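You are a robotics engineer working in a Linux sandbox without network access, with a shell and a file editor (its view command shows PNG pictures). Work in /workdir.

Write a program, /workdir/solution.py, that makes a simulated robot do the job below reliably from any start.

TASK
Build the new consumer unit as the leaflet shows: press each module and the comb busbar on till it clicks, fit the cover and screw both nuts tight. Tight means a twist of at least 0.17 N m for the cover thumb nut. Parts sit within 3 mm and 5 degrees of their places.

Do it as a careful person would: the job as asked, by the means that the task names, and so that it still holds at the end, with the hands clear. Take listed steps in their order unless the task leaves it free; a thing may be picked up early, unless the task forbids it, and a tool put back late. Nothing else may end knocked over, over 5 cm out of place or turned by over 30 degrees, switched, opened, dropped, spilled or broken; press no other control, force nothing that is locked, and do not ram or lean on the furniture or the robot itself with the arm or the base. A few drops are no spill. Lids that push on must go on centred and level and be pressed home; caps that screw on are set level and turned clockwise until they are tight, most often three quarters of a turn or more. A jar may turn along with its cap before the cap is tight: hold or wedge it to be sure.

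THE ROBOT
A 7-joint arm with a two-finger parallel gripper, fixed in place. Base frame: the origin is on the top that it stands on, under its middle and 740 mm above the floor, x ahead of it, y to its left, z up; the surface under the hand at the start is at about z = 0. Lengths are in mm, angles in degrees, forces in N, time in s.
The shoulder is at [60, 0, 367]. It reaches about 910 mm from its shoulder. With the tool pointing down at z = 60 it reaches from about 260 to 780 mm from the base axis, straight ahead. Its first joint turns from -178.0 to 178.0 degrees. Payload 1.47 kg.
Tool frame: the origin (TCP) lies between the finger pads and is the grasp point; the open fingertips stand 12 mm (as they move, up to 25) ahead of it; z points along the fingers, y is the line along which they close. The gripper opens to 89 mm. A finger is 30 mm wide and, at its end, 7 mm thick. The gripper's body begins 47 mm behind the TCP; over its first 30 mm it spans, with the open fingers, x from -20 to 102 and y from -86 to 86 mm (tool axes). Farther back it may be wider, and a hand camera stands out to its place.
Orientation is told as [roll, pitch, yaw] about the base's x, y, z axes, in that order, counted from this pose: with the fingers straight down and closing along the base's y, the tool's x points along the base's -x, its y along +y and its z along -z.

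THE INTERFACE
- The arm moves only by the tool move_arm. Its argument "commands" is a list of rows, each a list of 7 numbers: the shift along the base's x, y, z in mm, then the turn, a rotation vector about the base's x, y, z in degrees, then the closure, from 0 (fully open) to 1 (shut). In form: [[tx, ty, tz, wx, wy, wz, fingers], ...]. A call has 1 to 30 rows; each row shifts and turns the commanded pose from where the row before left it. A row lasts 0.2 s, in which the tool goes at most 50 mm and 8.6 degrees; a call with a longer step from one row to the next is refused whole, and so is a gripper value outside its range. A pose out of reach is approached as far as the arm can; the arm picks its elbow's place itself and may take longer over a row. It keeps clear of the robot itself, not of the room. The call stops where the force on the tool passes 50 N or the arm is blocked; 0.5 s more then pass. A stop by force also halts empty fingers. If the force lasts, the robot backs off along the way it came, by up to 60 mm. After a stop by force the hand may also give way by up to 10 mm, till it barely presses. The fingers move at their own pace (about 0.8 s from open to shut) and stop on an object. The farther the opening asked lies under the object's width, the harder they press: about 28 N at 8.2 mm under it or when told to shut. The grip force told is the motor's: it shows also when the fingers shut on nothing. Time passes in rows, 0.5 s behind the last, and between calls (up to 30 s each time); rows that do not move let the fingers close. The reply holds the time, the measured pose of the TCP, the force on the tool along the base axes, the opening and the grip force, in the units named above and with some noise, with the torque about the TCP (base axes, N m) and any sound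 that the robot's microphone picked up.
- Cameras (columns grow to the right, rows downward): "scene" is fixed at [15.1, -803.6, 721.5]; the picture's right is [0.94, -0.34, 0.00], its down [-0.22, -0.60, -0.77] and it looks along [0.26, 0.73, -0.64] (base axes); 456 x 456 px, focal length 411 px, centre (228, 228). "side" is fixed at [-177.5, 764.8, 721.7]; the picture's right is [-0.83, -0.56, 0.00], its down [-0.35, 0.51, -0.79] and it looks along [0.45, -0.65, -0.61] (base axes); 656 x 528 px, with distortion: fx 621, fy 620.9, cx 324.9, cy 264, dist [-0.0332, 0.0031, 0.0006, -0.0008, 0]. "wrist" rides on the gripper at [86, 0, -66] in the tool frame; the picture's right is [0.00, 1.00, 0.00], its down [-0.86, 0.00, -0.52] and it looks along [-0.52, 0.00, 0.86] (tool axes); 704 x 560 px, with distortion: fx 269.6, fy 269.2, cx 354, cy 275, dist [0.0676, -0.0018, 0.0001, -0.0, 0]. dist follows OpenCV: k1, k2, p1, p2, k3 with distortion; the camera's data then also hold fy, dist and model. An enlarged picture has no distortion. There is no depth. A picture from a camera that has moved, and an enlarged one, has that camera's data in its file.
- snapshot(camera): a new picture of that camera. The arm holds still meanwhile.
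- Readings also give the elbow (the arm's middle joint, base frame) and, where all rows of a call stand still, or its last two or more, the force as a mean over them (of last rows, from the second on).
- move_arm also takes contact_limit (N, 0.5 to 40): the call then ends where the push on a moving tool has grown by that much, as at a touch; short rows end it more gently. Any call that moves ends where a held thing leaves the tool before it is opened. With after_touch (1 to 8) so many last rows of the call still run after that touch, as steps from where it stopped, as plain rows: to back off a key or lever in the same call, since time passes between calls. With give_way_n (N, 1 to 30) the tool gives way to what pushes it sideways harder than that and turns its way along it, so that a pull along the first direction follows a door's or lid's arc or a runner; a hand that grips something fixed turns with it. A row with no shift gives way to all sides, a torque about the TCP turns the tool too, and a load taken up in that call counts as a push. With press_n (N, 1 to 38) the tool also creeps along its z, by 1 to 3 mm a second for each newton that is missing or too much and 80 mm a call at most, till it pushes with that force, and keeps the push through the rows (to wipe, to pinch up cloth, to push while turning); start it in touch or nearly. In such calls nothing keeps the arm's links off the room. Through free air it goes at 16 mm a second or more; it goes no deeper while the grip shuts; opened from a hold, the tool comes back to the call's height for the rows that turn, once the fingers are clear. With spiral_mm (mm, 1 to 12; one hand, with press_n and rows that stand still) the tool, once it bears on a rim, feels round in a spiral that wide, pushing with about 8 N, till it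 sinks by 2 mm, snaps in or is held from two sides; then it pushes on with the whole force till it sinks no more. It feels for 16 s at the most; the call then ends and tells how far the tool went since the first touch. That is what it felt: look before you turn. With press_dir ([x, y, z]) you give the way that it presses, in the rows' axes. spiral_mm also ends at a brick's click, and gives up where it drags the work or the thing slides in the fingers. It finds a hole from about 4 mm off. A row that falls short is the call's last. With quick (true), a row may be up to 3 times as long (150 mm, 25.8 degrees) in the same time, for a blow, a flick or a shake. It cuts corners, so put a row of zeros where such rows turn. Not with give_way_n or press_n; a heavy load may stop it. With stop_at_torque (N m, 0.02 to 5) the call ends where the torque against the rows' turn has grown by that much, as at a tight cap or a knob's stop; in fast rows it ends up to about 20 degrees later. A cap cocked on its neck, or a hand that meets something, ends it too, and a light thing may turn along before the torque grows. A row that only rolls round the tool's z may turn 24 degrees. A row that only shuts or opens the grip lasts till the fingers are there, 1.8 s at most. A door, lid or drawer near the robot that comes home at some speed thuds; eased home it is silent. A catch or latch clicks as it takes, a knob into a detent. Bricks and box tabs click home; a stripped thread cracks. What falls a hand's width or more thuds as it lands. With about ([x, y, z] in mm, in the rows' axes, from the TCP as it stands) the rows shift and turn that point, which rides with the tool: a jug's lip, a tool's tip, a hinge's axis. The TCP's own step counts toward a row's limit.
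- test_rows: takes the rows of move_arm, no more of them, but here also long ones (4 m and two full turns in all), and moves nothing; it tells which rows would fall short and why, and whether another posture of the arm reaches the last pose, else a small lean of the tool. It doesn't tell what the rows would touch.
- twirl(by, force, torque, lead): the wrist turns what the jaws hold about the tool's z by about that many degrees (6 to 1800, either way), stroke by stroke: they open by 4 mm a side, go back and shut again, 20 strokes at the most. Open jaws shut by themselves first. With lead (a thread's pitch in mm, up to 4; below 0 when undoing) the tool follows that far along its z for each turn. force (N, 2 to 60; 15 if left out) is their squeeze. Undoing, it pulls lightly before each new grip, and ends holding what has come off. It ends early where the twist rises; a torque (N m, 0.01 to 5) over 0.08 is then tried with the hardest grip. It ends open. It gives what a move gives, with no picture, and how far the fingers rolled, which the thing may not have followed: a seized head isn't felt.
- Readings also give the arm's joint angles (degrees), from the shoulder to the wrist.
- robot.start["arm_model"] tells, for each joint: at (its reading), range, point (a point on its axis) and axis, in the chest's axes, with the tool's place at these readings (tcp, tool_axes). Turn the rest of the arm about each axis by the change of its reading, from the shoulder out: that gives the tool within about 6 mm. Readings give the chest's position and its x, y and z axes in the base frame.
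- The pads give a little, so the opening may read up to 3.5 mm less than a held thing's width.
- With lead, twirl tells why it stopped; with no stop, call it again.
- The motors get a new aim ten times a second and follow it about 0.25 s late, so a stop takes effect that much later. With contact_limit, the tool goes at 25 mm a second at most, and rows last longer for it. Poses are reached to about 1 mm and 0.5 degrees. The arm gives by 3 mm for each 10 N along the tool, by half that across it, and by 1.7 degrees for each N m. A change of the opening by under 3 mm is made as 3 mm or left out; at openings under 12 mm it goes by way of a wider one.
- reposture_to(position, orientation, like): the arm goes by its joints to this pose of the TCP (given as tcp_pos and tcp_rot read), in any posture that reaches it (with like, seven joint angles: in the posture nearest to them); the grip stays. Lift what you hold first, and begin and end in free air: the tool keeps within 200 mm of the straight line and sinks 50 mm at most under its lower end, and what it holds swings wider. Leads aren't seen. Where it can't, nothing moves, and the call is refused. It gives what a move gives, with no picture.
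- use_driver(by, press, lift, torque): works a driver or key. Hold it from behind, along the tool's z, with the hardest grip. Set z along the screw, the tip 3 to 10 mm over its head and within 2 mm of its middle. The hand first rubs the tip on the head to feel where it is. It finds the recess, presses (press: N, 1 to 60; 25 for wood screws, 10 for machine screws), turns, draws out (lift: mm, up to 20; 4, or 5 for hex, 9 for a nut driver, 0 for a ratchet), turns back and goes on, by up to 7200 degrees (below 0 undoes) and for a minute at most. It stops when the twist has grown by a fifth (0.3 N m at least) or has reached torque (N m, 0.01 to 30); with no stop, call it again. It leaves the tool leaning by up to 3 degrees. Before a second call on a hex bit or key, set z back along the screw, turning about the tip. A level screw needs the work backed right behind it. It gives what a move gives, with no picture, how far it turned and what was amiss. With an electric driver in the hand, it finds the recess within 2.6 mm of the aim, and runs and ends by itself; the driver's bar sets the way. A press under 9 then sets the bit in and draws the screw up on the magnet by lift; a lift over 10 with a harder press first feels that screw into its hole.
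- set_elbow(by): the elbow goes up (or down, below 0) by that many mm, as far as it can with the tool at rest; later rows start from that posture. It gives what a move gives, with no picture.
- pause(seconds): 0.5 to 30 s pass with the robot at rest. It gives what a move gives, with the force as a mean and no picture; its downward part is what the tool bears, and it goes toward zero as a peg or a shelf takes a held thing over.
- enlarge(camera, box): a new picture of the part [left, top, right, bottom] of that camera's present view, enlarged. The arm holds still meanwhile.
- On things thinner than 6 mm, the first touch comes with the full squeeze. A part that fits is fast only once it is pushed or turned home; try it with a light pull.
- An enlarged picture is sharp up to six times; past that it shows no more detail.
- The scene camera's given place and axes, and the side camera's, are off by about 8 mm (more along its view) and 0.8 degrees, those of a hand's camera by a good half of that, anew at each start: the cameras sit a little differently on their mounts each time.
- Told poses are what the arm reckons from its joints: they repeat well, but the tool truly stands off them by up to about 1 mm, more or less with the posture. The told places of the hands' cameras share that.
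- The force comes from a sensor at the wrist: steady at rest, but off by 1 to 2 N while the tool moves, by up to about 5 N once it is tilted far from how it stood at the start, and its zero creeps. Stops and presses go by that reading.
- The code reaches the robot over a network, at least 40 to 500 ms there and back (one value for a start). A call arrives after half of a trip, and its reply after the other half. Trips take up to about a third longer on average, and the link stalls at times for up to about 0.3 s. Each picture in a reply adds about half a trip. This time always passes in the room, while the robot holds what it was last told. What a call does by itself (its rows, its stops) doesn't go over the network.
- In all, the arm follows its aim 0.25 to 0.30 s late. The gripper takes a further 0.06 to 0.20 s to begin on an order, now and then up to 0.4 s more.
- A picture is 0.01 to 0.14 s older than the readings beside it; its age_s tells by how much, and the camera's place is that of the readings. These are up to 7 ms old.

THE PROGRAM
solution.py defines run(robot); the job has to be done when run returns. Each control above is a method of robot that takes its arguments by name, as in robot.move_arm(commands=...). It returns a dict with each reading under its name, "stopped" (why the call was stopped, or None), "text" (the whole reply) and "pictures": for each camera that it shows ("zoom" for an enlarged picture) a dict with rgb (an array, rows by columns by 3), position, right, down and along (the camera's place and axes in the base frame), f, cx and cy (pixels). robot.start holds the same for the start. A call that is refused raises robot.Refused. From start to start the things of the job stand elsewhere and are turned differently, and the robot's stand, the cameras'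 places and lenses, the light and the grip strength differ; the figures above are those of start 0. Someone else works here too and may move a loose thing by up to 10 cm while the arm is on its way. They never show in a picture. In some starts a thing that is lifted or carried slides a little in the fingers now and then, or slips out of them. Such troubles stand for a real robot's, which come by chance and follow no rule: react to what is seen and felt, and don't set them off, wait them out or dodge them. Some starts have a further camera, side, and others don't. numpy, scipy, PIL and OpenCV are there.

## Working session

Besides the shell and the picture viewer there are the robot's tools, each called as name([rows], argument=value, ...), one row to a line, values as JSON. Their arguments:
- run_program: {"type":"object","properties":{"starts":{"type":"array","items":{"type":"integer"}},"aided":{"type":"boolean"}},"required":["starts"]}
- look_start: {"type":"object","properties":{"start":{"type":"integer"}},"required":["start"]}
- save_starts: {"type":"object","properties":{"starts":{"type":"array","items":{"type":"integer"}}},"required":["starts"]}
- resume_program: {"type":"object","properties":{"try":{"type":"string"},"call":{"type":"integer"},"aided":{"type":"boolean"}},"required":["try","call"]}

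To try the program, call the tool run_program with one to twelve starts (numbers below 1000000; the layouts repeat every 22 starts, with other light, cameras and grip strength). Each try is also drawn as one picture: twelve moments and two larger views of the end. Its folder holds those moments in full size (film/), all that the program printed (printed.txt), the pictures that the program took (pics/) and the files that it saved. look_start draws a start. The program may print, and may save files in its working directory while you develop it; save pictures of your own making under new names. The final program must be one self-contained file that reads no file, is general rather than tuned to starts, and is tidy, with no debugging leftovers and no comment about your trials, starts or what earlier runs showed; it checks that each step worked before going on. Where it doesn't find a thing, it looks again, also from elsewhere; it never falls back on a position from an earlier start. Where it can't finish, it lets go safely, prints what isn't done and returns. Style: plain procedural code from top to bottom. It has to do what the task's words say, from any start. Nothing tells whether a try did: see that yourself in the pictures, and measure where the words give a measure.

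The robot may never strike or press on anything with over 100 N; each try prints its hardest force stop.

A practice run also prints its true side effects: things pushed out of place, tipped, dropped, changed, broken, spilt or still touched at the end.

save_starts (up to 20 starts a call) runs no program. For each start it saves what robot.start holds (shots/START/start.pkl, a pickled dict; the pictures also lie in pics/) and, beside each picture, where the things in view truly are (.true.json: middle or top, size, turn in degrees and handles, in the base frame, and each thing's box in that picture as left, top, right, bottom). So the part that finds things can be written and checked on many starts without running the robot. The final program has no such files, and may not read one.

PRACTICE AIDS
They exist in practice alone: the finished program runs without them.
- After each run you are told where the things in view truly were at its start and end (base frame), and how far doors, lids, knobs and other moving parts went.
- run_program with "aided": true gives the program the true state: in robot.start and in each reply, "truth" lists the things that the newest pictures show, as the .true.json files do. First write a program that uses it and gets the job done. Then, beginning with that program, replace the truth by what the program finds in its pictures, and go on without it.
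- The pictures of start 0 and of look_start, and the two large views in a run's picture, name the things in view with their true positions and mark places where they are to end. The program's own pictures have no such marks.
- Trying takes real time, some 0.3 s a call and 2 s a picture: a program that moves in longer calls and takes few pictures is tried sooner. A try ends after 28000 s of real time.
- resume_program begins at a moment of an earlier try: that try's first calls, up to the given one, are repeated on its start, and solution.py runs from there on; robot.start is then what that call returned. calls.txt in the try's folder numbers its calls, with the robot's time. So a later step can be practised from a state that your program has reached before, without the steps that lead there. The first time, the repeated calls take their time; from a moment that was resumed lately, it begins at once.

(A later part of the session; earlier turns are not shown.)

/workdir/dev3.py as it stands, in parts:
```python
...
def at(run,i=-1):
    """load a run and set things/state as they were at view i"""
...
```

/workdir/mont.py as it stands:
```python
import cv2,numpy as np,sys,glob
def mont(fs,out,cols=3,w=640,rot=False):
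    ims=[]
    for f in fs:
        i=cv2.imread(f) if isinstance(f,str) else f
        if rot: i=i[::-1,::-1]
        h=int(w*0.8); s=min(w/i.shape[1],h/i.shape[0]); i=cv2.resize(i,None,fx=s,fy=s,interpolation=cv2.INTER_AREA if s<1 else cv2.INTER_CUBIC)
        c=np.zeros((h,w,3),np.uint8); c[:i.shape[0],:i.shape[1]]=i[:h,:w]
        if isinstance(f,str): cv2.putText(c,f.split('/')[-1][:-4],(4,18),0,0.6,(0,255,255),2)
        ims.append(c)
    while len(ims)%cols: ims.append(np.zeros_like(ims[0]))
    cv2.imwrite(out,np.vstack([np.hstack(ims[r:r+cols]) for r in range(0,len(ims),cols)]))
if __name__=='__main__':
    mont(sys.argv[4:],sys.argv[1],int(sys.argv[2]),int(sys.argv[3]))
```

```bash
cd /workdir && cat src/h_job.py; cat show.sh; cat dev3.py
```

```text
# ---------------------------------------------------------------- handling the parts

def find_nearby(robot, part, least):
    """Search for a part where it is thought to be: in two close views, and in two wider ones if those leave doubt."""
    views = []
    for joints, margin in zip(viewpoints(part, 4), (60, 60, 130, 130)):
        travel(robot, joints)
        views.append(look(robot, around(part, margin)))
        if len(views) == 2 and find(part, views, 0.62, middle(part), 200):
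            return True
    return find(part, views, least, middle(part), 220)


def locate(robot, part):
    """Find a part's exact pose; where it isn't as last seen, look over the whole bench, each time from elsewhere."""
    if part['pose'] is not None and find_nearby(robot, part, SURE):
        return
    for radius, least in ((440, SURE), (330, 0.9 * SURE), (520, 0.8 * SURE)):
        part['pose'] = None
        take_stock(survey(robot, radius))
        if part['pose'] is not None and find_nearby(robot, part, least):
            return
    raise RuntimeError("it can't be found")


def reach(robot, T, limit=8):
    """Move the tool to T with care, and give how far short of it a touch ended the move."""
    reply = glide(robot, T, contact_limit=limit)
    log('reach', reply['stopped'], apart(T, state['tool'])[0])
    check_hold()
    return apart(T, state['tool'])[0] if reply['stopped'] else 0.0


def leave(robot, way):
    """Take the way out from where the tool is."""
    start = state['tool']
    for step, speed in ((way['corner'], 40), (way['hover'], 100)):
        glide(robot, step @ start, speed)
        check_hold()


def see_in_hand(part, view):
    """Fit the held part in a view: close to how it was gripped, unless it has plainly slid or turned between the pads."""
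    tool, pads = state['tool'], shift(z=fingertip(state['gap']) - 10)

    def fitted(nudge, slack):
        trial = dict(part, pose=tool @ pads @ nudge @ inv(pads) @ part['gripped'])
        return fit(trial, [view], scenery(part), slack, (3, 2.5, 2, 1.5, 1, 0.8, 0.8), tool[:3, :3])[:2]

    T, edges = fitted(np.eye(4), (1.5, 0.5, 1.5, 0.4, 0.5, 0.4))
    slid = apart(T, tool @ part['gripped'])[0] > 2.5
    if slid or edges < 0.75:
        nudges = [shift(z=z) @ turn(y=lean) for z in (-3, 0, 6) for lean in (-10, -5, 0, 5, 10)]
        moved, most = max((fitted(nudge, (3, 0.5, 3, 1, 4, 1)) for nudge in nudges), key=lambda found: found[1])
        log('loose', edges, most)
        if slid or most > max(edges + 0.15, 0.4):
            T, part['gripped'] = moved, inv(tool) @ moved
    log('in hand', edges, part, inv(tool) @ T)
    part.update(pose=T, in_hand=inv(tool) @ T)


def check_grip(part, plan, view):
    """Raise if the held part no longer sits in the fingers as the plan needs it to."""
    see_in_hand(part, view)
    distance, angle = apart(plan['grip'], inv(part['in_hand']))
    if distance > 2.5 or angle > 3:
        raise RuntimeError('it has moved in the fingers')


def take(robot, part, plan):
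    """Grip a part as planned and lift it."""
    way, planned = plan['pick'], part['pose']
    set_gap(robot, way['gap'])
    travel(robot, way['joints'])
    sure, T = judge(part, planned, [look(robot, around(part, 25))], scenery(part), 4)
    log('hover', part, T, sure, apart(planned, T))
    if sure < 0.7 * SURE or apart(planned, T)[0] > 6:
        raise RuntimeError("it isn't where it was")
    part['pose'], T = T, T @ plan['grip']
    settle(robot, way['hover'] @ T, 0.6)
    start = state['tool']
    if reach(robot, way['corner'] @ T) > 3 or reach(robot, T) > 3:
        glide(robot, start, 60)
        part['pose'] = None
        raise RuntimeError('the fingers met something on their way to it')
    settle(robot, T, 0.6)
    in_hand = inv(state['tool']) @ part['pose']
    part.update(gripped=in_hand, in_hand=in_hand, width=plan['width'])
    set_gap(robot, plan['width'] - 10)
    log('grip', state['gap'], DEV['reply']['grip_force'], DEV['reply']['force'])
    if not -4.5 < state['gap'] - plan['width'] < 2.5:
        let_go(robot, way)
        raise RuntimeError("the fingers didn't close on it as they should")
    state['held'] = part
    leave(robot, way)


def let_go(robot, way):
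    state['held'] = None
    set_gap(robot, way['gap'])
    leave(robot, way)


def put_down(robot, part, plan):
    """Stand the held part on the bench."""
    way = plan['place']
    travel(robot, way['joints'])
    check_grip(part, plan, look(robot, around(part, 15)))
    T = plan['target'] @ inv(part['in_hand'])
    settle(robot, way['hover'] @ T, 0.6)
    start = state['tool']
    if reach(robot, way['corner'] @ T) > 3 or reach(robot, shift(z=-4) @ T, 4) > 8:
        glide(robot, start, 60)
        raise RuntimeError('it met something on its way down to the bench')
    log('put', part['pose'][2, 3] - plan['target'][2, 3])
    let_go(robot, way)


# ---------------------------------------------------------------- fitting the parts

def built_unit():
    """The unit and what is already fitted to it, as one thing."""
    shapes = [things['unit']['shape']]
    for name in state['built'][1:]:
        shapes.append(things[name]['shape'] + np.r_[np.tile(things[name]['seat'][:3, 3], 2), 0, 0])
    return dict(things['unit'], shape=np.vstack(shapes))


def press(robot, force, strokes=np.zeros((6, 2)), **options):
    """Push down with a force, shifting by the strokes along and across the rail meanwhile."""
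    rows = [[*things['unit']['pose'][:3, :2] @ stroke, 0, 0, 0, state['closure']] for stroke in strokes]
    note(robot.move_arm(commands=np.array(rows).tolist(), press_n=force, press_dir=[0, 0, -1], **options))
    log('press', force, options, DEV['reply']['force'], DEV['reply']['text'] if options else '')
    check_hold()


def height_over(part, seat):
    return part['pose'][2, 3] - seat[2, 3]


def line_up(robot, part, plan):
    """Lower the held part to just over its seat, steering by pictures that show both. Gives the seat as last seen."""
    part['seat'], built = inv(things['unit']['pose']) @ plan['target'], built_unit()
    travel(robot, plan['place']['joints'])
    for aside, height in part['stages'] + part['stages'][-1:]:
        target = dict(part, pose=built['pose'] @ part['seat'])
        view = look(robot, np.vstack([around(part, 15), around(target, 30)]))
        check_grip(part, plan, view)
        built['pose'], edges, _ = fit(built, [view], [part], (3, 3, 0.5, 0.05, 0.05, 0.5), (3, 2, 1.5, 1, 0.8))
        log('sight', edges, (inv(things['unit']['pose']) @ built['pose'])[:3, 3], 'off', inv(built['pose'] @ part['seat']) @ part['pose'])
        stage = built['pose'] @ shift(aside, 0, height) @ part['seat']
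        rise = max(0, height_over(part, stage))
        settle(robot, shift(z=rise) @ stage @ inv(part['in_hand']))
        if rise > 2 and reach(robot, stage @ inv(part['in_hand'])) > 1.5:
            break
        log('lowered', (inv(stage) @ part['pose'])[:3, 3])
    return built['pose'] @ part['seat']


def set_on(robot, part, seat, highest):
    """Lower the held part till it bears on its seat. If it stays higher than that, it has met a rim: feel for the way in."""
    if height_over(part, seat) < 26:
        reach(robot, shift(z=-2 - height_over(part, seat)) @ state['tool'], 5)
    log('lowered', (inv(seat) @ part['pose'])[:3, 3])
    if height_over(part, seat) > highest and height_over(part, seat) < 26:
        if part['name'] in MODULES:
            press(robot, 9, np.repeat([(-0.7, 0), (0, 0), (0.7, 0), (0, -1), (0, 1), (0, -1), (0, 0)], (2, 8, 2, 2, 4, 2, 2), 0))
        else:
            press(robot, 8, spiral_mm=3)
        log('at', (inv(seat) @ part['pose'])[:3, 3])
    if height_over(part, seat) > highest:
        raise RuntimeError('it caught on its way down to its seat')


def press_home(robot, part, seat):
    """Press a module or the busbar on, harder and harder, till it is heard to click."""
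    set_on(robot, part, seat, 3.5)
    for force in (14, 22, 30, 37, 38):
        if 'snap' not in state['heard']:
            press(robot, force)
            log('at', (inv(seat) @ part['pose'])[:3, 3])
            if height_over(part, seat) > 2.5:
                break
    bottomed = height_over(part, seat) < 0
    press(robot, 3)
    if 'snap' not in state['heard']:
        if part['name'] == BLANK and bottomed:
            part['gripped'] = part['gripped'] @ turn(z=180)
        raise RuntimeError("it didn't click")


def screw_on(robot, part, seat):
    """Set a nut on its stud and turn it till the twist shows it to be tight."""
    set_on(robot, part, seat, 8.1)
    state['held'] = None
    for _ in range(6):
        reply = note(robot.twirl(by=1080, force=15, torque=0.25, lead=1.0))
        state['closure'] = 1 - state['gap'] / 88.7
        log('twirl', (inv(seat) @ state['tool'] @ part['in_hand'])[:3, 3], reply['text'])
        if 'torque asked for' in (reply['stopped'] or ''):
            return
    raise RuntimeError("it doesn't come tight")


def check_seat(robot, part):
    """Raise unless pictures from two sides show the part on its seat."""
    part['pose'] = seat = things['unit']['pose'] @ part['seat']
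    views = []
    for joints in viewpoints(part, 2):
        travel(robot, joints)
        views.append(look(robot, around(part, 30)))
    part['pose'], edges, _ = fit(part, views, scenery(part), (3,) * 6, (5, 4, 3, 2, 1.5, 1, 1))
    log('seated', edges, inv(seat) @ part['pose'])
    if edges < 0.45 or apart(seat, part['pose'])[0] > 2.5 or part['pose'][:3, 2] @ seat[:3, 2] < np.cos(np.radians(4)):
        raise RuntimeError("it doesn't sit in its place")


def carry_once(robot, part):
    """Take a part to its seat and make it fast there, or else to a better place on the bench. Gives whether it is fitted."""
    if state['held']:
        see_in_hand(part, look(robot, around(part, 15)))
    else:
        locate(robot, part)
    plan = plan_step(part)
    log('plan', plan['final'], plan['width'], plan['place']['gap'], plan['grip'][:3, 3], plan['grip'][:3, 2], plan['target'][:3, 3])
    if not state['held']:
        take(robot, part, plan)
    if not plan['final']:
        put_down(robot, part, plan)
        return False
    state['heard'] = ''
    seat = line_up(robot, part, plan)
    if part['name'] in NUTS:
        screw_on(robot, part, seat)
    elif part['name'] == 'cover':
        set_on(robot, part, seat, 1.8)
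    else:
        press_home(robot, part, seat)
    let_go(robot, plan['place'])
    check_seat(robot, part)
    return True


def install(robot, part):
    """Fit a part, beginning anew from free air after each mishap. Gives whether it is fitted."""
    for _ in range(14):
        try:
            if carry_once(robot, part):
                return True
        except (RuntimeError, robot.Refused) as trouble:
            print(f"{part['name']}: {trouble}")
            log('TROUBLE', part['name'], str(trouble))
            lift(robot, TRAVEL_HEIGHT + 10)
            if state['held'] and state['gap'] < part['width'] - 5:
                state['held'] = None
    return False


def run(robot):
    begin(robot)
    lift(robot, 400)
    views = survey(robot, 440)
    find_large_things(views)
    calibrate(robot)
    take_stock(views)
    mark_stands()
    mark_wall()
    for name in [*MODULES, 'busbar', 'cover', *NUTS]:
        log('=====', name)
        if not install(robot, things[name]):
            break
        state['built'].append(name)
    lift(robot, 200)
#!/bin/sh
# show.sh run [from-regex] : compact log
sed -n "/${2:-.}/,\$p" runs/$1*/log.txt | sed 's/| joint angles.*chest axes: [^|]*//; s/time_s.*| force/force/; s/stopped in row \([0-9]*\): the force on the tool changed[^[]*/TOUCH /; s/  */ /g' | cut -c1-${3:-300}
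import pickle,sys,time,os,glob
_f=[f for f in sorted(glob.glob('/workdir/src/[a-h]_*.py'))]
exec(compile(''.join(open(f).read() for f in _f),'all','exec'))
import dev
from mont import mont
np.set_printoptions(precision=2,suppress=True,linewidth=170)
if 'state' not in globals(): state={}
state['mount']=np.eye(4)
def oldviews(O):
    V=[]
    for tag,T,pic,gap in O:
        v=dev.view(pic,T); M=pose(Rotation.from_euler('xyz',(-31.13,0,90),degrees=True).as_matrix(),(86.41,0,-66.13))
        told=v['T'].copy(); told[:3,3]=T[:3,3]+(told@inv(M))[:3,:3]@M[:3,3]
        im=v['im'].astype(np.float32)
        if 'dist' in pic:
            m=cv2.undistort(np.full(im.shape[:2],255,np.uint8),v['K'],np.array(pic['dist']))<250
            im=cv2.inpaint(v['im'],m.astype(np.uint8),1,cv2.INPAINT_NS).astype(np.float32) if 0 else im
        V.append(dict(im=v['im'],image=cv2.GaussianBlur(im,(0,0),.8),K=v['K'],told=told,hand=[dict(shape=hand_shape(gap)[:-2],pose=told@inv(M))],tag=tag))
    return V
def wire(v,things,s=1,im=None):
    if im is None: im=cv2.resize(np.clip(v['image'],0,255).astype(np.uint8)[...,::-1],None,fx=s,fy=s,interpolation=cv2.INTER_CUBIC)
    c=camera_of(v)
    for t in things:
        e=visible_edges(v,c,t['shape'],t['pose'],[o for o in things if o is not t]+v['hand'],1.5)
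        for a in project(v['K'],c,apply(t['pose'],e[0])): cv2.circle(im,tuple(int(x) for x in (a+.5)*s),1,(255,0,255),-1)
    return im
NAMES={'consumer unit cover':'cover','red isolator switch':'isolator','earth leakage breaker':'rcd','purple toggle breaker':'purple','blue toggle breaker':'blue','orange toggle breaker':'orange','yellow toggle breaker':'yellow','green toggle breaker':'green','grey blanking module':'blank','comb busbar':'busbar','cover thumb nut':'nut','consumer unit leaflet':'leaflet','grooved block':'block','slotted stand':'stand'}
def tlist(t):
    o=[]
    for x in t:
        n=NAMES[x['name']]
        if not any(a==n and np.linalg.norm(np.array(x['centre'])-b['centre'])<8 for a,b in o): o.append((n,x))
    return o
def centred(R,c,sh): return pose(R,np.array(c)-R@bounds(sh).mean(0))
NAMES.update({'earth leakage breaker':'earth leakage breaker','grey blanking module':'blanking module',**{f'{c} toggle breaker':f'{c} breaker' for c in 'purple blue orange yellow green'.split()}})
def white_of(V):
    px=np.vstack([v['image'][30:420:4,40:660:4].reshape(-1,3) for v in V]); m=px.min(1); return np.median(px[m>np.percentile(m,93)],0)
def loadrun(d):
    o=pickle.load(open(f'/workdir/runs/{d}/o.pkl','rb'))
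    for v in o['views']: v['image']=cv2.imdecode(v['jpg'],1).astype(np.float32); v['likeness']={}
    things.clear(); things.update(make_parts())
    add_fixture('pedestal', [box((-215, 141), (-130, 219), (70, 101), 'slate'), disc(0, 0, 110, (0, 70), 'slate'), disc(-90, 180, 45, (101, 1200), 'slate')])
    add_fixture('column', [disc(60, 0, 65, (101, 430), 'white')])
    state.update(o['state']); state['held']=None
    return o['views'],tlist(o['truth'])
def err(th,T,t):
    c=middle(dict(th,pose=T)); e=[(np.linalg.norm(c-x['centre']),(heading(T)-x['yaw']+180)%360-180 if x['tilt']<80 else 0) for a,x in t if a in th['name']]
    return '%.0f/%.0f'%min(e) if e else '?'

def log(*a):
    a=list(a)
    if len(a)>2 and isinstance(a[1],dict):
        T=a[2]; a[1:3]=[a[1]['name'][:8],None if T is None else '%s yaw %.0f up %s'%(middle(dict(a[1],pose=T)).round(1),heading(T),T[2,:3].round(1))]
    print(*[round(float(x),2) if isinstance(x,(float,np.floating)) else x for x in a])
def at(run,i=-1):
    """load a run and set things/state as they were at view i"""
    d=os.path.basename(sorted(glob.glob(f'/workdir/runs/{run}*'))[0]); V,t=loadrun(d); o=pickle.load(open(f'/workdir/runs/{d}/o.pkl','rb')); v=V[i]
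    prepare_parts()
    for n,x in o['things'].items():
        if n not in things: things[n]=x
        if 'seat' in x: things[n]['seat']=x['seat']
        things[n]['pose']=v['poses'].get(n)
    state.update(mount=v['mount'],tool=v['tool'],joints=v['joints'],gap=v['gap'],built=list(v['built']))
    if v['held']:
        p=state['held']=things[v['held']]; p.update(in_hand=inv(v['tool'])@p['pose'],width=v['gap'])
    return V,t
```

run_program(starts=[117,118,119,120,121,100,101,102], aided=true)

```text
start 117: the program ran to its end; ended at 1458 s after 673 calls; force stops 0; side effects: none; picture: runs/020_start117/film.png
truly, at the start (base frame, mm): consumer unit cover middle [496.0, 180.0, 41.0], turned -77.0 degrees; red isolator switch middle [184.0, 301.0, 18.0], turned 62.0 degrees; earth leakage breaker middle [33.0, -395.0, 18.0], turned -116.0 degrees; purple toggle breaker middle [116.0, -314.0, 46.0], turned -80.0 degrees; blue toggle breaker middle [250.0, 59.0, 46.0], turned -90.0 degrees; orange toggle breaker middle [143.0, -465.0, 46.0], turned -80.0 degrees; yellow toggle breaker middle [250.0, 212.0, 46.0], turned -90.0 degrees; green toggle breaker middle [124.0, -359.0, 46.0], turned -80.0 degrees; grey blanking module middle [250.0, 104.0, 41.0], turned -90.0 degrees; comb busbar middle [261.0, -372.0, 8.0], turned 126.0 degrees; cover thumb nut middle [159.0, -558.0, 11.0], turned 117.0 degrees; cover thumb nut middle [282.0, -611.0, 11.0], turned 86.0 degrees; slotted stand middle [250.0, 135.0, 11.0], turned -90.0 degrees
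truly, at the end (base frame, mm): consumer unit cover middle [311.0, -150.0, 67.0], turned -90.0 degrees; red isolator switch middle [310.0, -78.0, 67.0], turned -90.0 degrees; earth leakage breaker middle [310.0, -114.0, 67.0], turned -90.0 degrees; purple toggle breaker middle [310.0, -141.0, 67.0], turned -90.0 degrees; blue toggle breaker middle [310.0, -159.0, 67.0], turned -90.0 degrees; orange toggle breaker middle [310.0, -177.0, 67.0], turned -90.0 degrees; yellow toggle breaker middle [310.0, -195.0, 67.0], turned -90.0 degrees; green toggle breaker middle [310.0, -213.0, 67.0], turned -90.0 degrees; grey blanking module middle [310.0, -231.0, 62.0], turned -90.0 degrees; comb busbar middle [270.0, -168.0, 79.0], turned -90.0 degrees; cover thumb nut middle [310.0, -263.0, 104.0], turned 115.0 degrees; cover thumb nut middle [310.0, -37.0, 104.0], turned 104.0 degrees; grooved block middle [370.0, -400.0, 8.0], turned -90.0 degrees; consumer unit leaflet middle [570.0, -315.0, 133.0], turned -87.0 degrees; slotted stand middle [129.0, -390.0, 11.0], turned -80.0 degrees
[672 v132 1458s] cpu 126.81 built 12

start 118: the program ran to its end; ended at 2111 s after 1000 calls; force stops 0; side effects: none; picture: runs/020_start118/film.png
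truly, at the start (base frame, mm): consumer unit cover middle [592.0, -108.0, 41.0], turned -135.0 degrees; red isolator switch middle [385.0, 87.0, 46.0], turned -162.0 degrees; earth leakage breaker middle [-31.0, -598.0, 18.0], turned -111.0 degrees; purple toggle breaker middle [52.0, -330.0, 46.0], turned -133.0 degrees; blue toggle breaker middle [291.0, 58.0, 46.0], turned -162.0 degrees; orange toggle breaker middle [-53.0, -442.0, 46.0], turned -133.0 degrees; yellow toggle breaker middle [437.0, 104.0, 46.0], turned -162.0 degrees; green toggle breaker middle [21.0, -363.0, 46.0], turned -133.0 degrees; grey blanking module middle [334.0, 71.0, 41.0], turned -162.0 degrees; comb busbar middle [92.0, -471.0, 19.0], turned -128.0 degrees; cover thumb nut middle [290.0, -333.0, 11.0], turned -54.0 degrees; cover thumb nut middle [-100.0, -281.0, 11.0], turned 156.0 degrees; consumer unit leaflet middle [326.0, -503.0, 133.0], turned -141.0 degrees; grooved block middle [92.0, -471.0, 8.0], turned -128.0 degrees; slotted stand middle [0.0, -386.0, 11.0], turned -133.0 degrees
truly, at the end (base frame, mm): consumer unit cover middle [592.0, -108.0, 41.0], turned -135.0 degrees; red isolator switch middle [270.0, -168.0, 67.0], turned -135.0 degrees; earth leakage breaker middle [245.0, -194.0, 67.0], turned -135.0 degrees; purple toggle breaker middle [226.0, -213.0, 67.0], turned -135.0 degrees; blue toggle breaker middle [213.0, -226.0, 67.0], turned -135.0 degrees; orange toggle breaker middle [200.0, -238.0, 67.0], turned -135.0 degrees; yellow toggle breaker middle [187.0, -251.0, 67.0], turned -135.0 degrees; green toggle breaker middle [175.0, -264.0, 67.0], turned -135.0 degrees; grey blanking module middle [162.0, -277.0, 62.0], turned -135.0 degrees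; comb busbar middle [93.0, -474.0, 19.0], turned -128.0 degrees; cover thumb nut middle [290.0, -333.0, 11.0], turned -54.0 degrees; cover thumb nut middle [-100.0, -281.0, 11.0], turned 156.0 degrees; grooved block middle [93.0, -474.0, 8.0], turned -128.0 degrees; slotted stand middle [0.0, -386.0, 11.0], turned -133.0 degrees; consumer unit leaflet middle [326.0, -503.0, 133.0], turned -141.0 degrees
busbar: the fingers met something on their way to it
busbar: the fingers met something on their way to it
busbar: the fingers met something on their way to it
busbar: the fingers met something on their way to it
busbar: the fingers met something on their way to it
busbar: the fingers met something on their way to it
busbar: the fingers met something on their way to it
busbar: the fingers met something on their way to it
busbar: the fingers met something on their way to it
busbar: the fingers met something on their way to it
busbar: the fingers met something on their way to it
busbar: the fingers met something on their way to it
busbar: the fingers met something on their way to it
busbar: the fingers met something on their way to it
[1000 v327 2110s] cpu 371.07 built 8

start 119: the program ran to its end; ended at 1272 s after 587 calls; force stops 0; side effects: none; picture: runs/020_start119/film.png
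truly, at the start (base frame, mm): consumer unit cover middle [429.0, 325.0, 41.0], turned -120.0 degrees; red isolator switch middle [160.0, 453.0, 18.0], turned 133.0 degrees; earth leakage breaker middle [219.0, -315.0, 46.0], turned -66.0 degrees; purple toggle breaker middle [180.0, -225.0, 46.0], turned -66.0 degrees; blue toggle breaker middle [231.0, 205.0, 46.0], turned -89.0 degrees; orange toggle breaker middle [241.0, -365.0, 46.0], turned -66.0 degrees; yellow toggle breaker middle [229.0, 358.0, 46.0], turned -89.0 degrees; green toggle breaker middle [198.0, -266.0, 46.0], turned -66.0 degrees; grey blanking module middle [230.0, 250.0, 41.0], turned -89.0 degrees; comb busbar middle [541.0, -363.0, 8.0], turned -13.0 degrees; cover thumb nut middle [462.0, -177.0, 11.0], turned 135.0 degrees; cover thumb nut middle [418.0, -396.0, 11.0], turned -166.0 degrees; grooved block middle [370.0, -250.0, 8.0], turned -90.0 degrees; slotted stand middle [210.0, -295.0, 11.0], turned -66.0 degrees; consumer unit leaflet middle [629.0, -76.0, 133.0], turned -86.0 degrees
truly, at the end (base frame, mm): consumer unit cover middle [311.0, 0.0, 67.0], turned -90.0 degrees; red isolator switch middle [310.0, 72.0, 67.0], turned -90.0 degrees; earth leakage breaker middle [310.0, 36.0, 67.0], turned -90.0 degrees; purple toggle breaker middle [310.0, 9.0, 67.0], turned -90.0 degrees; blue toggle breaker middle [310.0, -9.0, 67.0], turned -90.0 degrees; orange toggle breaker middle [310.0, -27.0, 67.0], turned -90.0 degrees; yellow toggle breaker middle [310.0, -45.0, 67.0], turned -90.0 degrees; green toggle breaker middle [310.0, -63.0, 67.0], turned -90.0 degrees; grey blanking module middle [310.0, -81.0, 62.0], turned -89.0 degrees; comb busbar middle [270.0,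 -18.0, 79.0], turned -89.0 degrees; cover thumb nut middle [310.0, -113.0, 104.0], turned 134.0 degrees; cover thumb nut middle [310.0, 113.0, 104.0], turned -132.0 degrees; grooved block middle [370.0, -250.0, 8.0], turned -90.0 degrees; slotted stand middle [210.0, -295.0, 11.0], turned -66.0 degrees; consumer unit leaflet middle [629.0, -76.0, 133.0], turned -86.0 degrees
orange breaker: it slipped out of the fingers
green breaker: it has moved in the fingers
busbar: it has moved in the fingers
[587 v129 1272s] cpu 123.26 built 12

start 120: the program ran to its end; ended at 1360 s after 626 calls; force stops 0; side effects: none; picture: runs/020_start120/film.png
truly, at the start (base frame, mm): consumer unit cover middle [596.0, 38.0, 41.0], turned 103.0 degrees; red isolator switch middle [339.0, 182.0, 46.0], turned -110.0 degrees; earth leakage breaker middle [-113.0, -227.0, 18.0], turned 28.0 degrees; purple toggle breaker middle [110.0, -256.0, 46.0], turned -137.0 degrees; blue toggle breaker middle [305.0, 88.0, 46.0], turned -110.0 degrees; orange toggle breaker middle [-1.0, -361.0, 46.0], turned -137.0 degrees; yellow toggle breaker middle [357.0, 232.0, 46.0], turned -110.0 degrees; green toggle breaker middle [78.0, -287.0, 46.0], turned -137.0 degrees; grey blanking module middle [320.0, 131.0, 41.0], turned -110.0 degrees; comb busbar middle [245.0, -386.0, 8.0], turned -133.0 degrees; cover thumb nut middle [-8.0, -175.0, 11.0], turned -40.0 degrees; cover thumb nut middle [-66.0, -418.0, 11.0], turned -127.0 degrees; consumer unit leaflet middle [485.0, -367.0, 133.0], turned -140.0 degrees; slotted stand middle [331.0, 160.0, 11.0], turned -110.0 degrees
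truly, at the end (base frame, mm): consumer unit cover middle [290.0, -149.0, 67.0], turned -135.0 degrees; red isolator switch middle [341.0, -98.0, 67.0], turned -135.0 degrees; earth leakage breaker middle [315.0, -123.0, 67.0], turned -135.0 degrees; purple toggle breaker middle [296.0, -142.0, 67.0], turned -135.0 degrees; blue toggle breaker middle [284.0, -155.0, 67.0], turned -135.0 degrees; orange toggle breaker middle [271.0, -168.0, 67.0], turned -135.0 degrees; yellow toggle breaker middle [258.0, -180.0, 67.0], turned -135.0 degrees; green toggle breaker middle [245.0, -193.0, 67.0], turned -135.0 degrees; grey blanking module middle [233.0, -206.0, 62.0], turned -135.0 degrees; comb busbar middle [249.0, -133.0, 79.0], turned -135.0 degrees; cover thumb nut middle [370.0, -69.0, 104.0], turned 136.0 degrees; cover thumb nut middle [210.0, -228.0, 104.0], turned -95.0 degrees; grooved block middle [155.0, -368.0, 8.0], turned -135.0 degrees; slotted stand middle [55.0, -308.0, 11.0], turned -137.0 degrees; consumer unit leaflet middle [485.0, -367.0, 133.0], turned -140.0 degrees
purple breaker: it has moved in the fingers
[616 v128 1360s] cpu 118.97 built 12

start 121: the program ran to its end; ended at 335 s after 182 calls; force stops 0; side effects: none; picture: runs/020_start121/film.png
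truly, at the start (base frame, mm): consumer unit cover middle [473.0, 704.0, 41.0], turned 104.0 degrees; red isolator switch middle [146.0, 565.0, 46.0], turned -58.0 degrees; earth leakage breaker middle [167.0, -104.0, 18.0], turned -96.0 degrees; purple toggle breaker middle [246.0, 100.0, 46.0], turned -86.0 degrees; blue toggle breaker middle [198.0, 481.0, 46.0], turned -58.0 degrees; orange toggle breaker middle [257.0, -52.0, 46.0], turned -86.0 degrees; yellow toggle breaker middle [117.0, 611.0, 46.0], turned -58.0 degrees; green toggle breaker middle [249.0, 55.0, 46.0], turned -86.0 degrees; grey blanking module middle [188.0, 734.0, 9.0], turned -18.0 degrees; comb busbar middle [395.0, -78.0, 8.0], turned 34.0 degrees; cover thumb nut middle [430.0, 264.0, 11.0], turned 14.0 degrees; cover thumb nut middle [404.0, -157.0, 11.0], turned -136.0 degrees; consumer unit leaflet middle [589.0, 254.0, 133.0], turned -81.0 degrees; grooved block middle [370.0, 50.0, 8.0], turned -90.0 degrees
truly, at the end (base frame, mm): consumer unit cover middle [473.0, 704.0, 41.0], turned 104.0 degrees; red isolator switch middle [310.0, 372.0, 67.0], turned -90.0 degrees; earth leakage breaker middle [167.0, -104.0, 18.0], turned -96.0 degrees; purple toggle breaker middle [246.0, 100.0, 46.0], turned -86.0 degrees; blue toggle breaker middle [198.0, 481.0, 46.0], turned -58.0 degrees; orange toggle breaker middle [257.0, -52.0, 46.0], turned -86.0 degrees; yellow toggle breaker middle [117.0, 611.0, 46.0], turned -58.0 degrees; green toggle breaker middle [249.0, 55.0, 46.0], turned -86.0 degrees; grey blanking module middle [188.0, 734.0, 9.0], turned -18.0 degrees; comb busbar middle [395.0, -78.0, 8.0], turned 34.0 degrees; cover thumb nut middle [430.0, 264.0,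 11.0], turned 14.0 degrees; cover thumb nut middle [404.0, -157.0, 11.0], turned -136.0 degrees; slotted stand middle [251.0, 24.0, 11.0], turned -86.0 degrees; grooved block middle [370.0, 50.0, 8.0], turned -90.0 degrees
earth leakage breaker: there is no way to move it
earth leakage breaker: there is no way to move it
earth leakage breaker: there is no way to move it
earth leakage breaker: there is no way to move it
earth leakage breaker: there is no way to move it
earth leakage breaker: there is no way to move it
earth leakage breaker: there is no way to move it
earth leakage breaker: there is no way to move it
earth leakage breaker: there is no way to move it
earth leakage breaker: there is no way to move it
earth leakage breaker: there is no way to move it
earth leakage breaker: there is no way to move it
earth leakage breaker: there is no way to move it
earth leakage breaker: there is no way to move it
[163 v51 335s] cpu 155.46 built 1

start 100: the program ran to its end; ended at 2306 s after 1366 calls; force stops 0; side effects: none; picture: runs/020_start100/film.png
truly, at the start (base frame, mm): consumer unit cover middle [444.0, 532.0, 41.0], turned 99.0 degrees; red isolator switch middle [168.0, 406.0, 46.0], turned -123.0 degrees; earth leakage breaker middle [458.0, -225.0, 18.0], turned -7.0 degrees; purple toggle breaker middle [279.0, -54.0, 46.0], turned -91.0 degrees; blue toggle breaker middle [114.0, 323.0, 46.0], turned -123.0 degrees; orange toggle breaker middle [277.0, -207.0, 46.0], turned -91.0 degrees; yellow toggle breaker middle [198.0, 451.0, 46.0], turned -123.0 degrees; green toggle breaker middle [278.0, -99.0, 46.0], turned -91.0 degrees; grey blanking module middle [203.0, 609.0, 9.0], turned 28.0 degrees; comb busbar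 middle [406.0, -82.0, 19.0], turned -93.0 degrees; cover thumb nut middle [377.0, -179.0, 11.0], turned -83.0 degrees; cover thumb nut middle [158.0, -209.0, 11.0], turned -109.0 degrees; slotted stand middle [156.0, 387.0, 11.0], turned -123.0 degrees
truly, at the end (base frame, mm): consumer unit cover middle [444.0, 532.0, 41.0], turned 99.0 degrees; red isolator switch middle [310.0, 272.0, 67.0], turned -90.0 degrees; earth leakage breaker middle [310.0, 236.0, 67.0], turned -90.0 degrees; purple toggle breaker middle [310.0, 209.0, 67.0], turned -90.0 degrees; blue toggle breaker middle [310.0, 191.0, 67.0], turned -90.0 degrees; orange toggle breaker middle [310.0, 173.0, 67.0], turned -90.0 degrees; yellow toggle breaker middle [310.0, 155.0, 67.0], turned -90.0 degrees; green toggle breaker middle [310.0, 137.0, 67.0], turned -90.0 degrees; grey blanking module middle [310.0, 119.0, 62.0], turned -90.0 degrees; comb busbar middle [409.0, -84.0, 19.0], turned -91.0 degrees; cover thumb nut middle [377.0, -179.0, 11.0], turned -83.0 degrees; cover thumb nut middle [158.0, -209.0, 11.0], turned -109.0 degrees; grooved block middle [409.0, -83.0, 8.0], turned -92.0 degrees; slotted stand middle [278.0, -130.0, 11.0], turned -91.0 degrees; consumer unit leaflet middle [576.0, 137.0, 133.0], turned -85.0 degrees
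blanking module: it doesn't sit in its place
blanking module: it caught on its way down to its seat
blanking module: it doesn't sit in its place
blanking module: it caught on its way down to its seat
blanking module: it caught on its way down to its seat
blanking module: it doesn't sit in its place
busbar: the fingers met something on their way to it
busbar: the fingers met something on their way to it
busbar: the fingers met something on their way to it
busbar: the fingers met something on their way to it
busbar: the fingers met something on their way to it
busbar: the fingers met something on their way to it
busbar: the fingers met something on their way to it
busbar: the fingers met something on their way to it
busbar: the fingers met something on their way to it
busbar: the fingers met something on their way to it
busbar: the fingers met something on their way to it
busbar: the fingers met something on their way to it
busbar: the fingers met something on their way to it
busbar: the fingers met something on their way to it
[1366 v445 2306s] cpu 459.07 built 8

start 101: the program ran to its end; ended at 1759 s after 787 calls; force stops 0; side effects: none; picture: runs/020_start101/film.png
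truly, at the start (base frame, mm): consumer unit cover middle [492.0, 618.0, 41.0], turned 12.0 degrees; red isolator switch middle [250.0, 725.0, 38.0], turned 94.0 degrees; earth leakage breaker middle [359.0, -111.0, 18.0], turned 30.0 degrees; purple toggle breaker middle [223.0, 92.0, 46.0], turned -82.0 degrees; blue toggle breaker middle [134.0, 479.0, 46.0], turned -112.0 degrees; orange toggle breaker middle [244.0, -59.0, 46.0], turned -82.0 degrees; yellow toggle breaker middle [190.0, 621.0, 46.0], turned -112.0 degrees; green toggle breaker middle [229.0, 48.0, 46.0], turned -82.0 degrees; grey blanking module middle [150.0, 521.0, 41.0], turned -112.0 degrees; comb busbar middle [257.0, -202.0, 8.0], turned 95.0 degrees; cover thumb nut middle [572.0, -13.0, 11.0], turned -112.0 degrees; cover thumb nut middle [470.0, 34.0, 11.0], turned 123.0 degrees; grooved block middle [370.0, 50.0, 8.0], turned -90.0 degrees; consumer unit leaflet middle [616.0, 239.0, 133.0], turned -93.0 degrees; slotted stand middle [234.0, 17.0, 11.0], turned -82.0 degrees
truly, at the end (base frame, mm): consumer unit cover middle [310.0, 300.0, 67.0], turned -90.0 degrees; red isolator switch middle [310.0, 372.0, 67.0], turned -90.0 degrees; earth leakage breaker middle [310.0, 336.0, 67.0], turned -90.0 degrees; purple toggle breaker middle [310.0, 309.0, 67.0], turned -90.0 degrees; blue toggle breaker middle [310.0, 291.0, 67.0], turned -90.0 degrees; orange toggle breaker middle [310.0, 273.0, 67.0], turned -90.0 degrees; yellow toggle breaker middle [310.0, 255.0, 67.0], turned -90.0 degrees; green toggle breaker middle [310.0, 237.0, 67.0], turned -90.0 degrees; grey blanking module middle [310.0, 219.0, 62.0], turned -90.0 degrees; comb busbar middle [270.0, 282.0,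 79.0], turned -90.0 degrees; cover thumb nut middle [310.0, 413.0, 104.0], turned 10.0 degrees; cover thumb nut middle [310.0, 187.0, 104.0], turned 123.0 degrees; grooved block middle [370.0, 50.0, 8.0], turned -90.0 degrees; consumer unit leaflet middle [616.0, 239.0, 133.0], turned -93.0 degrees; slotted stand middle [234.0, 17.0, 11.0], turned -82.0 degrees; slotted stand middle [162.0, 550.0, 11.0], turned -112.0 degrees
earth leakage breaker: the fingers didn't close on it as they should
earth leakage breaker: the fingers didn't close on it as they should
earth leakage breaker: the fingers didn't close on it as they should
earth leakage breaker: the fingers didn't close on it as they should
earth leakage breaker: the fingers didn't close on it as they should
earth leakage breaker: the fingers didn't close on it as they should
orange breaker: it has moved in the fingers
[787 v155 1759s] cpu 148.76 built 12

start 102: the program ran to its end; ended at 795 s after 372 calls; force stops 0; side effects: none; picture: runs/020_start102/film.png
truly, at the start (base frame, mm): consumer unit cover middle [432.0, 294.0, 41.0], turned 115.0 degrees; red isolator switch middle [213.0, 428.0, 18.0], turned -93.0 degrees; earth leakage breaker middle [406.0, -514.0, 18.0], turned 167.0 degrees; purple toggle breaker middle [216.0, -272.0, 46.0], turned -87.0 degrees; blue toggle breaker middle [169.0, 142.0, 46.0], turned -80.0 degrees; orange toggle breaker middle [224.0, -425.0, 46.0], turned -87.0 degrees; yellow toggle breaker middle [141.0, 292.0, 46.0], turned -80.0 degrees; green toggle breaker middle [218.0, -317.0, 46.0], turned -87.0 degrees; grey blanking module middle [375.0, 40.0, 33.0], turned -14.0 degrees; comb busbar middle [350.0, -300.0, 19.0],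 turned -92.0 degrees; cover thumb nut middle [41.0, -364.0, 11.0], turned -16.0 degrees; cover thumb nut middle [385.0, -414.0, 11.0], turned 46.0 degrees; consumer unit leaflet middle [529.0, -190.0, 133.0], turned -91.0 degrees
truly, at the end (base frame, mm): consumer unit cover middle [432.0, 294.0, 41.0], turned 115.0 degrees; red isolator switch middle [60.0, 440.0, 38.0], turned 121.0 degrees; earth leakage breaker middle [406.0, -514.0, 18.0], turned 167.0 degrees; purple toggle breaker middle [216.0, -272.0, 46.0], turned -87.0 degrees; blue toggle breaker middle [169.0, 142.0, 46.0], turned -80.0 degrees; orange toggle breaker middle [224.0, -425.0, 46.0], turned -87.0 degrees; yellow toggle breaker middle [141.0, 292.0, 46.0], turned -80.0 degrees; green toggle breaker middle [218.0, -317.0, 46.0], turned -87.0 degrees; grey blanking module middle [375.0, 40.0, 33.0], turned -14.0 degrees; comb busbar middle [350.0, -300.0, 19.0], turned -92.0 degrees; cover thumb nut middle [41.0, -364.0, 11.0], turned -16.0 degrees; cover thumb nut middle [385.0, -414.0, 11.0], turned 46.0 degrees; slotted stand middle [155.0, 217.0, 11.0], turned -80.0 degrees
[372 v69 795s] cpu 125.39 built 0
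```

```bash
cd /workdir && ./show.sh 020_start102 . 200 | head -70
```

```text
[19 v7 33s] find unit [251.3 -52.6 47.4] yaw -89 up [ 0. -0. 1.] 0.47
[19 v7 33s] find leaflet [ 501.8 -189.5 126.8] yaw -91 up [-0. 0.9 0.5] 0.78
[19 v7 33s] find cover [427.9 286.4 39.3] yaw 116 up [-0. 0. 1.] 0.69
[32 v13 64s] find unit [253.3 -48.7 51.4] yaw -90 up [-0. -0. 1.] 0.51
[32 v13 64s] calibration [0.7, 0.42] [ 5.2 -2.5 -5.7] [0.4 0.1 0.5] [259.5 -49.9 0. ] -90.09
[32 v13 64s] find leaflet [ 509.8 -189.8 127.8] yaw -91 up [-0. 0.9 0.5] 0.73
[32 v13 64s] find cover [431.6 294. 40.9] yaw 115 up [-0. 0. 1.] 0.75
[32 v13 64s] find isolator [211.9 428.2 17.9] yaw -47 up [ 1. -0. -0.] 0.70
[32 v13 64s] find earth le [ 407.1 -513.9 17.8] yaw 7 up [1. 0. 0.] 0.77
[32 v13 64s] find purple b [ 216.2 -270.9 45.1] yaw -87 up [-0. 0. 1.] 0.65
[32 v13 64s] find blue bre [168.7 141. 45.2] yaw -78 up [0. 0. 1.] 0.63
[32 v13 64s] find orange b [ 224.3 -424.8 45.2] yaw -87 up [-0. 0. 1.] 0.69
[32 v13 64s] find yellow b [140.7 292.6 45.1] yaw -80 up [-0. -0. 1.] 0.57
[32 v13 64s] find green br [ 219.1 -316.2 45.2] yaw -87 up [-0. 0. 1.] 0.64
[32 v13 64s] find blanking [375.1 40.6 32.9] yaw -14 up [ 0. -0. 1.] 0.62
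[32 v13 64s] find block [141.1 224.5 8.2] yaw -170 up [-0. 0. 1.] 0.54
[32 v13 64s] find busbar [ 353. -298.8 8.1] yaw -92 up [-0. 0.5 0.9] 0.45
[32 v13 64s] find left nut [ 386.1 -413.3 10.1] yaw 123 up [-0. -0. 1.] 0.76
[32 v13 64s] find right nu [ 41.5 -363.9 10.1] yaw 147 up [ 0. -0. 1.] 0.67
[32 v13 64s] wall 430
[32 v13 64s] ===== isolator
[37 v15 103s] find isolator [212.1 428.1 17.8] yaw -144 up [ 1. -0. 0.] 0.64
[37 v15 103s] plan False 45.00 65.00 [13.3 0. 73.9] [-0.9 -0. -0.5] [ 89.9 439.9 0. ]
[40 v16 112s] hover isolator [212.9 428.2 17.8] yaw -150 up [ 1. -0. 0.] 0.78 [0.8 0.1]
[43 v16 121s] grip 44.90 25.70 [-0.2, -0.2, 0.0]
[48 v17 130s] in hand 0.93 [-0.8 -0.4 -0.1] [0.1 0. 0.3]
[52 v17 141s] reach TOUCH 5.19
[52 v17 141s] put 1.16
[59 v19 153s] find isolator [ 90.1 440.1 38. ] yaw 120 up [-0. 0. 1.] 0.73
[59 v19 153s] plan False 35.60 55.60 [ 0. 0. 52.7] [ 0. 0. -1.] [ 59.9 439.9 0. ]
[62 v20 160s] hover isolator [ 89.9 440.3 38. ] yaw 120 up [-0. -0. 1.] 0.74 [0.4 0.4]
[73 v20 181s] grip 35.60 27.00 [-0.1, 0.2, -0.3]
[77 v21 186s] loose 0.72 0.72
[77 v21 186s] in hand 0.72 [-0.3 0.5 0.2] [ 0.1 -0.3 0.1]
[80 v21 196s] reach TOUCH 5.33
[80 v21 196s] put 1.28
[87 v23 207s] find isolator [ 60.6 439.3 37.1] yaw 120 up [-0. -0. 1.] 0.81
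[87 v23 207s] plan False 35.60 55.60 [ 0. 0. 52.7] [ 0. 0. -1.] [ 59.9 439.9 0. ]
[90 v24 215s] hover isolator [ 60.5 439.7 37.2] yaw 120 up [-0. -0. 1.] 0.77 [0.5 0.1]
[96 v24 229s] grip 35.60 25.80 [-0.1, -0.6, 1.1]
[100 v25 234s] loose 0.73 0.73
[100 v25 234s] in hand 0.73 [-0.7 -0. -0.6] [-0.1 -0.4 0.2]
[102 v25 242s] reach TOUCH 4.73
[102 v25 242s] put 0.73
[109 v27 253s] find isolator [ 60.6 440.4 37.7] yaw 120 up [-0. -0. 1.] 0.80
[109 v27 253s] plan False 35.60 55.60 [ 0. 0. 52.7] [ 0. 0. -1.] [ 59.9 439.9 0. ]
[112 v28 262s] hover isolator [ 60.6 440.7 37.7] yaw 119 up [-0. -0. 1.] 0.76 [0.3 0.1]
[119 v28 277s] grip 35.60 24.60 [0.3, 0.6, -0.3]
[123 v29 281s] loose 0.75 0.75
[123 v29 281s] in hand 0.75 [-0.3 -0.6 0.4] [ 0. -0.2 -0. ]
[125 v29 290s] reach TOUCH 4.23
[125 v29 290s] put 0.01
[132 v31 301s] find isolator [ 59.9 440.9 37.1] yaw 120 up [-0. -0. 1.] 0.80
[132 v31 301s] plan False 35.60 55.60 [ 0. 0. 52.7] [ 0. 0. -1.] [ 59.9 439.9 0. ]
[135 v32 309s] hover isolator [ 59.7 441. 37.2] yaw 120 up [-0. -0. 1.] 0.76 [0.1 0.2]
[140 v32 321s] grip 35.60 24.90 [0.0, -0.1, 0.1]
[144 v33 326s] loose 0.75 0.75
[144 v33 326s] in hand 0.75 [ 0.1 -0.1 -0.6] [ 0. -0.4 -0.1]
[146 v33 335s] reach TOUCH 4.90
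[146 v33 335s] put 0.87
[153 v35 346s] find isolator [ 60.3 440.5 37.1] yaw 120 up [-0. -0. 1.] 0.80
[153 v35 346s] plan False 35.60 55.60 [ 0. 0. 52.7] [ 0. 0. -1.] [ 59.9 439.9 0. ]
[156 v36 354s] hover isolator [ 60. 440.6 37.1] yaw 120 up [-0. -0. 1.] 0.75 [0.3 0.1]
[166 v36 374s] grip 35.60 25.80 [0.6, -0.2, -0.1]
[170 v37 379s] loose 0.74 0.74
[170 v37 379s] in hand 0.74 [-0.4 -0. -0.7] [-0.1 -0.4 0.2]
[173 v37 389s] reach TOUCH 4.82
[173 v37 389s] put 0.77
[180 v39 399s] find isolator [ 60.1 439.4 37.1] yaw 120 up [-0. -0. 1.] 0.80
[180 v39 399s] plan False 35.60 55.60 [ 0. 0. 52.7] [ 0. 0. -1.] [ 59.9 439.9 0. ]
```

```bash
cd /workdir && ./show.sh 020_start118 '===== busbar' 200 | head -30; ./show.sh 020_start100 '===== busbar' 200 | head -30
```

```text
[381 v81 728s] ===== busbar
[385 v83 736s] find busbar [ 93.9 -469.6 8.4] yaw -128 up [-0. 0.5 0.9] 0.48
[389 v85 746s] find busbar [ 93.9 -469.9 8.4] yaw -128 up [-0. 0.5 0.9] 0.46
[389 v85 746s] plan True 15.60 35.60 [ 0. -9.3 43.4] [ 0. -0.3 -1. ] [ 182. -207.1 66.8]
[392 v86 752s] hover busbar [ 92.6 -470.2 8.4] yaw -128 up [-0. 0.5 0.9] 0.50 [1.4 0.1]
[396 v86 762s] reach TOUCH 8.11
[397 v86 765s] TROUBLE busbar the fingers met something on their way to it
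[414 v94 790s] find leaflet [ 313.3 -487.6 132.6] yaw -141 up [-0. 0.9 0.5] 0.83
[414 v94 790s] find cover [ 592.6 -108.1 41.1] yaw -136 up [0. 0. 1.] 0.76
[414 v94 790s] find block [ 61. -339.7 8.2] yaw 137 up [0. 0. 1.] 0.56
[414 v94 790s] find busbar [ 94.5 -472.2 8. ] yaw -128 up [-0. 0.5 0.9] 0.49
[414 v94 790s] find left nut [ -99.3 -280.4 10.1] yaw -105 up [ 0. -0. 1.] 0.64
[414 v94 790s] find right nu [ 290.7 -332.6 10.1] yaw -113 up [-0. 0. 1.] 0.68
[420 v96 812s] find busbar [ 94.6 -477.1 10.6] yaw 52 up [ 0. -0.8 0.5] 0.45
[424 v98 820s] find busbar [ 94.8 -473.9 8.6] yaw -128 up [-0. 0.5 0.9] 0.43
[424 v98 820s] plan True 15.60 35.60 [ 0. -9.3 43.4] [ 0. -0.3 -1. ] [ 182. -207.1 66.8]
[427 v99 829s] hover busbar [ 92.2 -471.5 8.6] yaw -128 up [-0. 0.5 0.9] 0.48 [3.5 0. ]
[430 v99 838s] reach TOUCH 8.26
[431 v99 841s] TROUBLE busbar the fingers met something on their way to it
[448 v107 867s] find leaflet [ 313.5 -487.5 132.6] yaw -141 up [-0. 0.9 0.5] 0.82
[448 v107 867s] find cover [ 592.8 -108. 40.9] yaw -136 up [0. 0. 1.] 0.77
[448 v107 867s] find block [ -36.6 -411.2 8. ] yaw -44 up [0. 0. 1.] 0.62
[448 v107 867s] find busbar [ 94.3 -472.4 8. ] yaw -129 up [-0. 0.5 0.9] 0.49
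[448 v107 867s] find left nut [ -99.2 -280.2 10.1] yaw -105 up [ 0. -0. 1.] 0.61
[448 v107 867s] find right nu [ 291.1 -332.2 10.1] yaw -113 up [-0. 0. 1.] 0.66
[453 v109 890s] find busbar [ 99.7 -470.7 10.6] yaw 52 up [ 0. -0.8 0.5] 0.47
[457 v111 898s] find busbar [ 93.9 -472.5 8.4] yaw -128 up [-0. 0.5 0.9] 0.42
[473 v119 924s] find leaflet [ 315.3 -489.9 132.8] yaw -141 up [-0. 0.9 0.5] 0.82
[473 v119 924s] find cover [ 592.8 -108.2 41. ] yaw -135 up [-0. 0. 1.] 0.72
[473 v119 924s] find block [ -15.2 -387.1 8. ] yaw -44 up [-0. 0. 1.] 0.59
[584 v127 951s] ===== busbar
[588 v129 956s] find busbar [408.4 -83.2 10.7] yaw -93 up [ 0. 1. -0.] 0.43
[592 v131 964s] find busbar [408.4 -83.4 10.7] yaw -93 up [-0. 1. -0.] 0.41
[609 v139 983s] find leaflet [555.8 136.4 132.6] yaw -85 up [-0. 0.9 0.5] 0.75
[609 v139 983s] find cover [444.3 531.9 40.9] yaw 99 up [-0. 0. 1.] 0.72
[609 v139 983s] find block [ 359. -117.9 7.7] yaw -90 up [0. 0. 1.] 0.49
[609 v139 983s] find busbar [409. -83.6 7.8] yaw -93 up [0. 0.5 0.9] 0.47
[609 v139 983s] find left nut [ 390.1 -179.8 10.1] yaw 158 up [ 0. -0. 1.] 0.25
[609 v139 983s] find right nu [ 159.2 -208.6 10.1] yaw -158 up [ 0. -0. 1.] 0.53
[613 v141 998s] find busbar [410.4 -83.8 10.5] yaw -93 up [-0. -0.8 0.5] 0.40
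[617 v143 1005s] find busbar [409.8 -84. 7.9] yaw -92 up [0. 0.5 0.9] 0.41
[634 v151 1024s] find leaflet [557.6 135.1 132.7] yaw -84 up [-0. 0.9 0.5] 0.75
[634 v151 1024s] find cover [445.1 533.1 40.8] yaw 99 up [-0. 0. 1.] 0.72
[634 v151 1024s] find block [ 357.5 -119.8 7.5] yaw -90 up [0. 0. 1.] 0.51
[634 v151 1024s] find busbar [410.4 -81.9 7.8] yaw -93 up [-0. 0.5 0.9] 0.49
[634 v151 1024s] find left nut [ 378.1 -178.4 10.1] yaw 169 up [-0. 0. 1.] 0.77
[634 v151 1024s] find right nu [ 159.6 -208.6 10.1] yaw 15 up [ 0. -0. 1.] 0.51
[639 v153 1041s] find busbar [408.5 -84.8 10.8] yaw -93 up [-0. 1. -0.] 0.41
[643 v155 1048s] find busbar [409.8 -83.7 7.9] yaw -93 up [-0. 0.5 0.9] 0.41
[643 v155 1048s] plan True 15.60 23.60 [ 0. -5.8 39.6] [ 0. 0. -1.] [275.4 182.4 66.6]
[646 v156 1055s] hover busbar [409.1 -83.1 7.9] yaw -93 up [-0. 0.5 0.9] 0.49 [0.9 0.2]
[650 v156 1063s] reach TOUCH 13.21
[651 v156 1066s] TROUBLE busbar the fingers met something on their way to it
[669 v164 1088s] find leaflet [555.9 135.6 132.8] yaw -85 up [-0. 0.9 0.5] 0.79
[669 v164 1088s] find cover [444.4 532.5 40.7] yaw 99 up [-0. 0. 1.] 0.72
[669 v164 1088s] find block [ 360. -116.7 7.2] yaw -90 up [0. 0. 1.] 0.53
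[669 v164 1088s] find busbar [409.7 -81.1 7.9] yaw -92 up [-0. 0.5 0.9] 0.43
[669 v164 1088s] find left nut [ 385.7 -190.4 12.5] yaw -46 up [-0. 1. 0.] 0.20
[669 v164 1088s] find right nu [ 158.8 -208.7 10.1] yaw 15 up [-0. 0. 1.] 0.57
[673 v166 1105s] find busbar [410.7 -83.9 10.5] yaw -93 up [-0. -0.8 0.5] 0.39
```

```bash
cd /workdir && cat crop.py && cat > t1.py <<'E'
from dev3 import *
ims=[]
for run,vs in (('020_start118',(82,83,86)),('020_start100',(128,129,156))):
    V,t=at(run,vs[0])
    for i in vs: ims.append(cv2.resize(np.clip(V[i]['image'],0,255).astype(np.uint8)[...,::-1],(528,420)))
cv2.imwrite('v/a.png',np.vstack([np.hstack(ims[:3]),np.hstack(ims[3:])]))
E
python3 t1.py
```

```text
import sys; sys.path.insert(0,'/workdir')
from dev3 import *
# crop.py RUN name v1,v2,.. [wire] [margin]
d=os.path.basename(glob.glob(f'runs/{sys.argv[1]}*')[0]); V,t=loadrun(d); ims=[]
name=[n for n in things if n.startswith(sys.argv[2])][0]
for i in eval('['+sys.argv[3]+']'):
    v=V[i]; state['mount']=v['mount']; P=v['poses'][name]; th=dict(things[name],pose=P)
    mg=float(sys.argv[5]) if len(sys.argv)>5 else 15
    uv=project(v['K'],camera_of(v),apply(th['pose'],corners(th['shape']))); c=(uv.min(0)+uv.max(0))/2; r=np.ptp(uv,axis=0).max()/2+mg
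    M=np.array([[250/r,0,250-c[0]*250/r],[0,250/r,200-c[1]*250/r]])
    im=cv2.warpAffine(np.clip(v['image']*1.3,0,255).astype(np.uint8)[...,::-1],M,(500,400),flags=cv2.INTER_CUBIC)
    if len(sys.argv)>4 and sys.argv[4]=='1':
        e=visible_edges(v,camera_of(v),th['shape'],P,v['hand'],1.5)
        for p in project(v['K'],camera_of(v),apply(P,e[0])): cv2.circle(im,tuple(int(x) for x in M@[*p,1]),1,(255,0,255),-1)
    cv2.putText(im,str(i),(4,18),0,0.6,(0,255,255),2); ims.append(im)
mont(ims,'v/a.png',min(4,len(ims)),500 if len(ims)<4 else 420)
```

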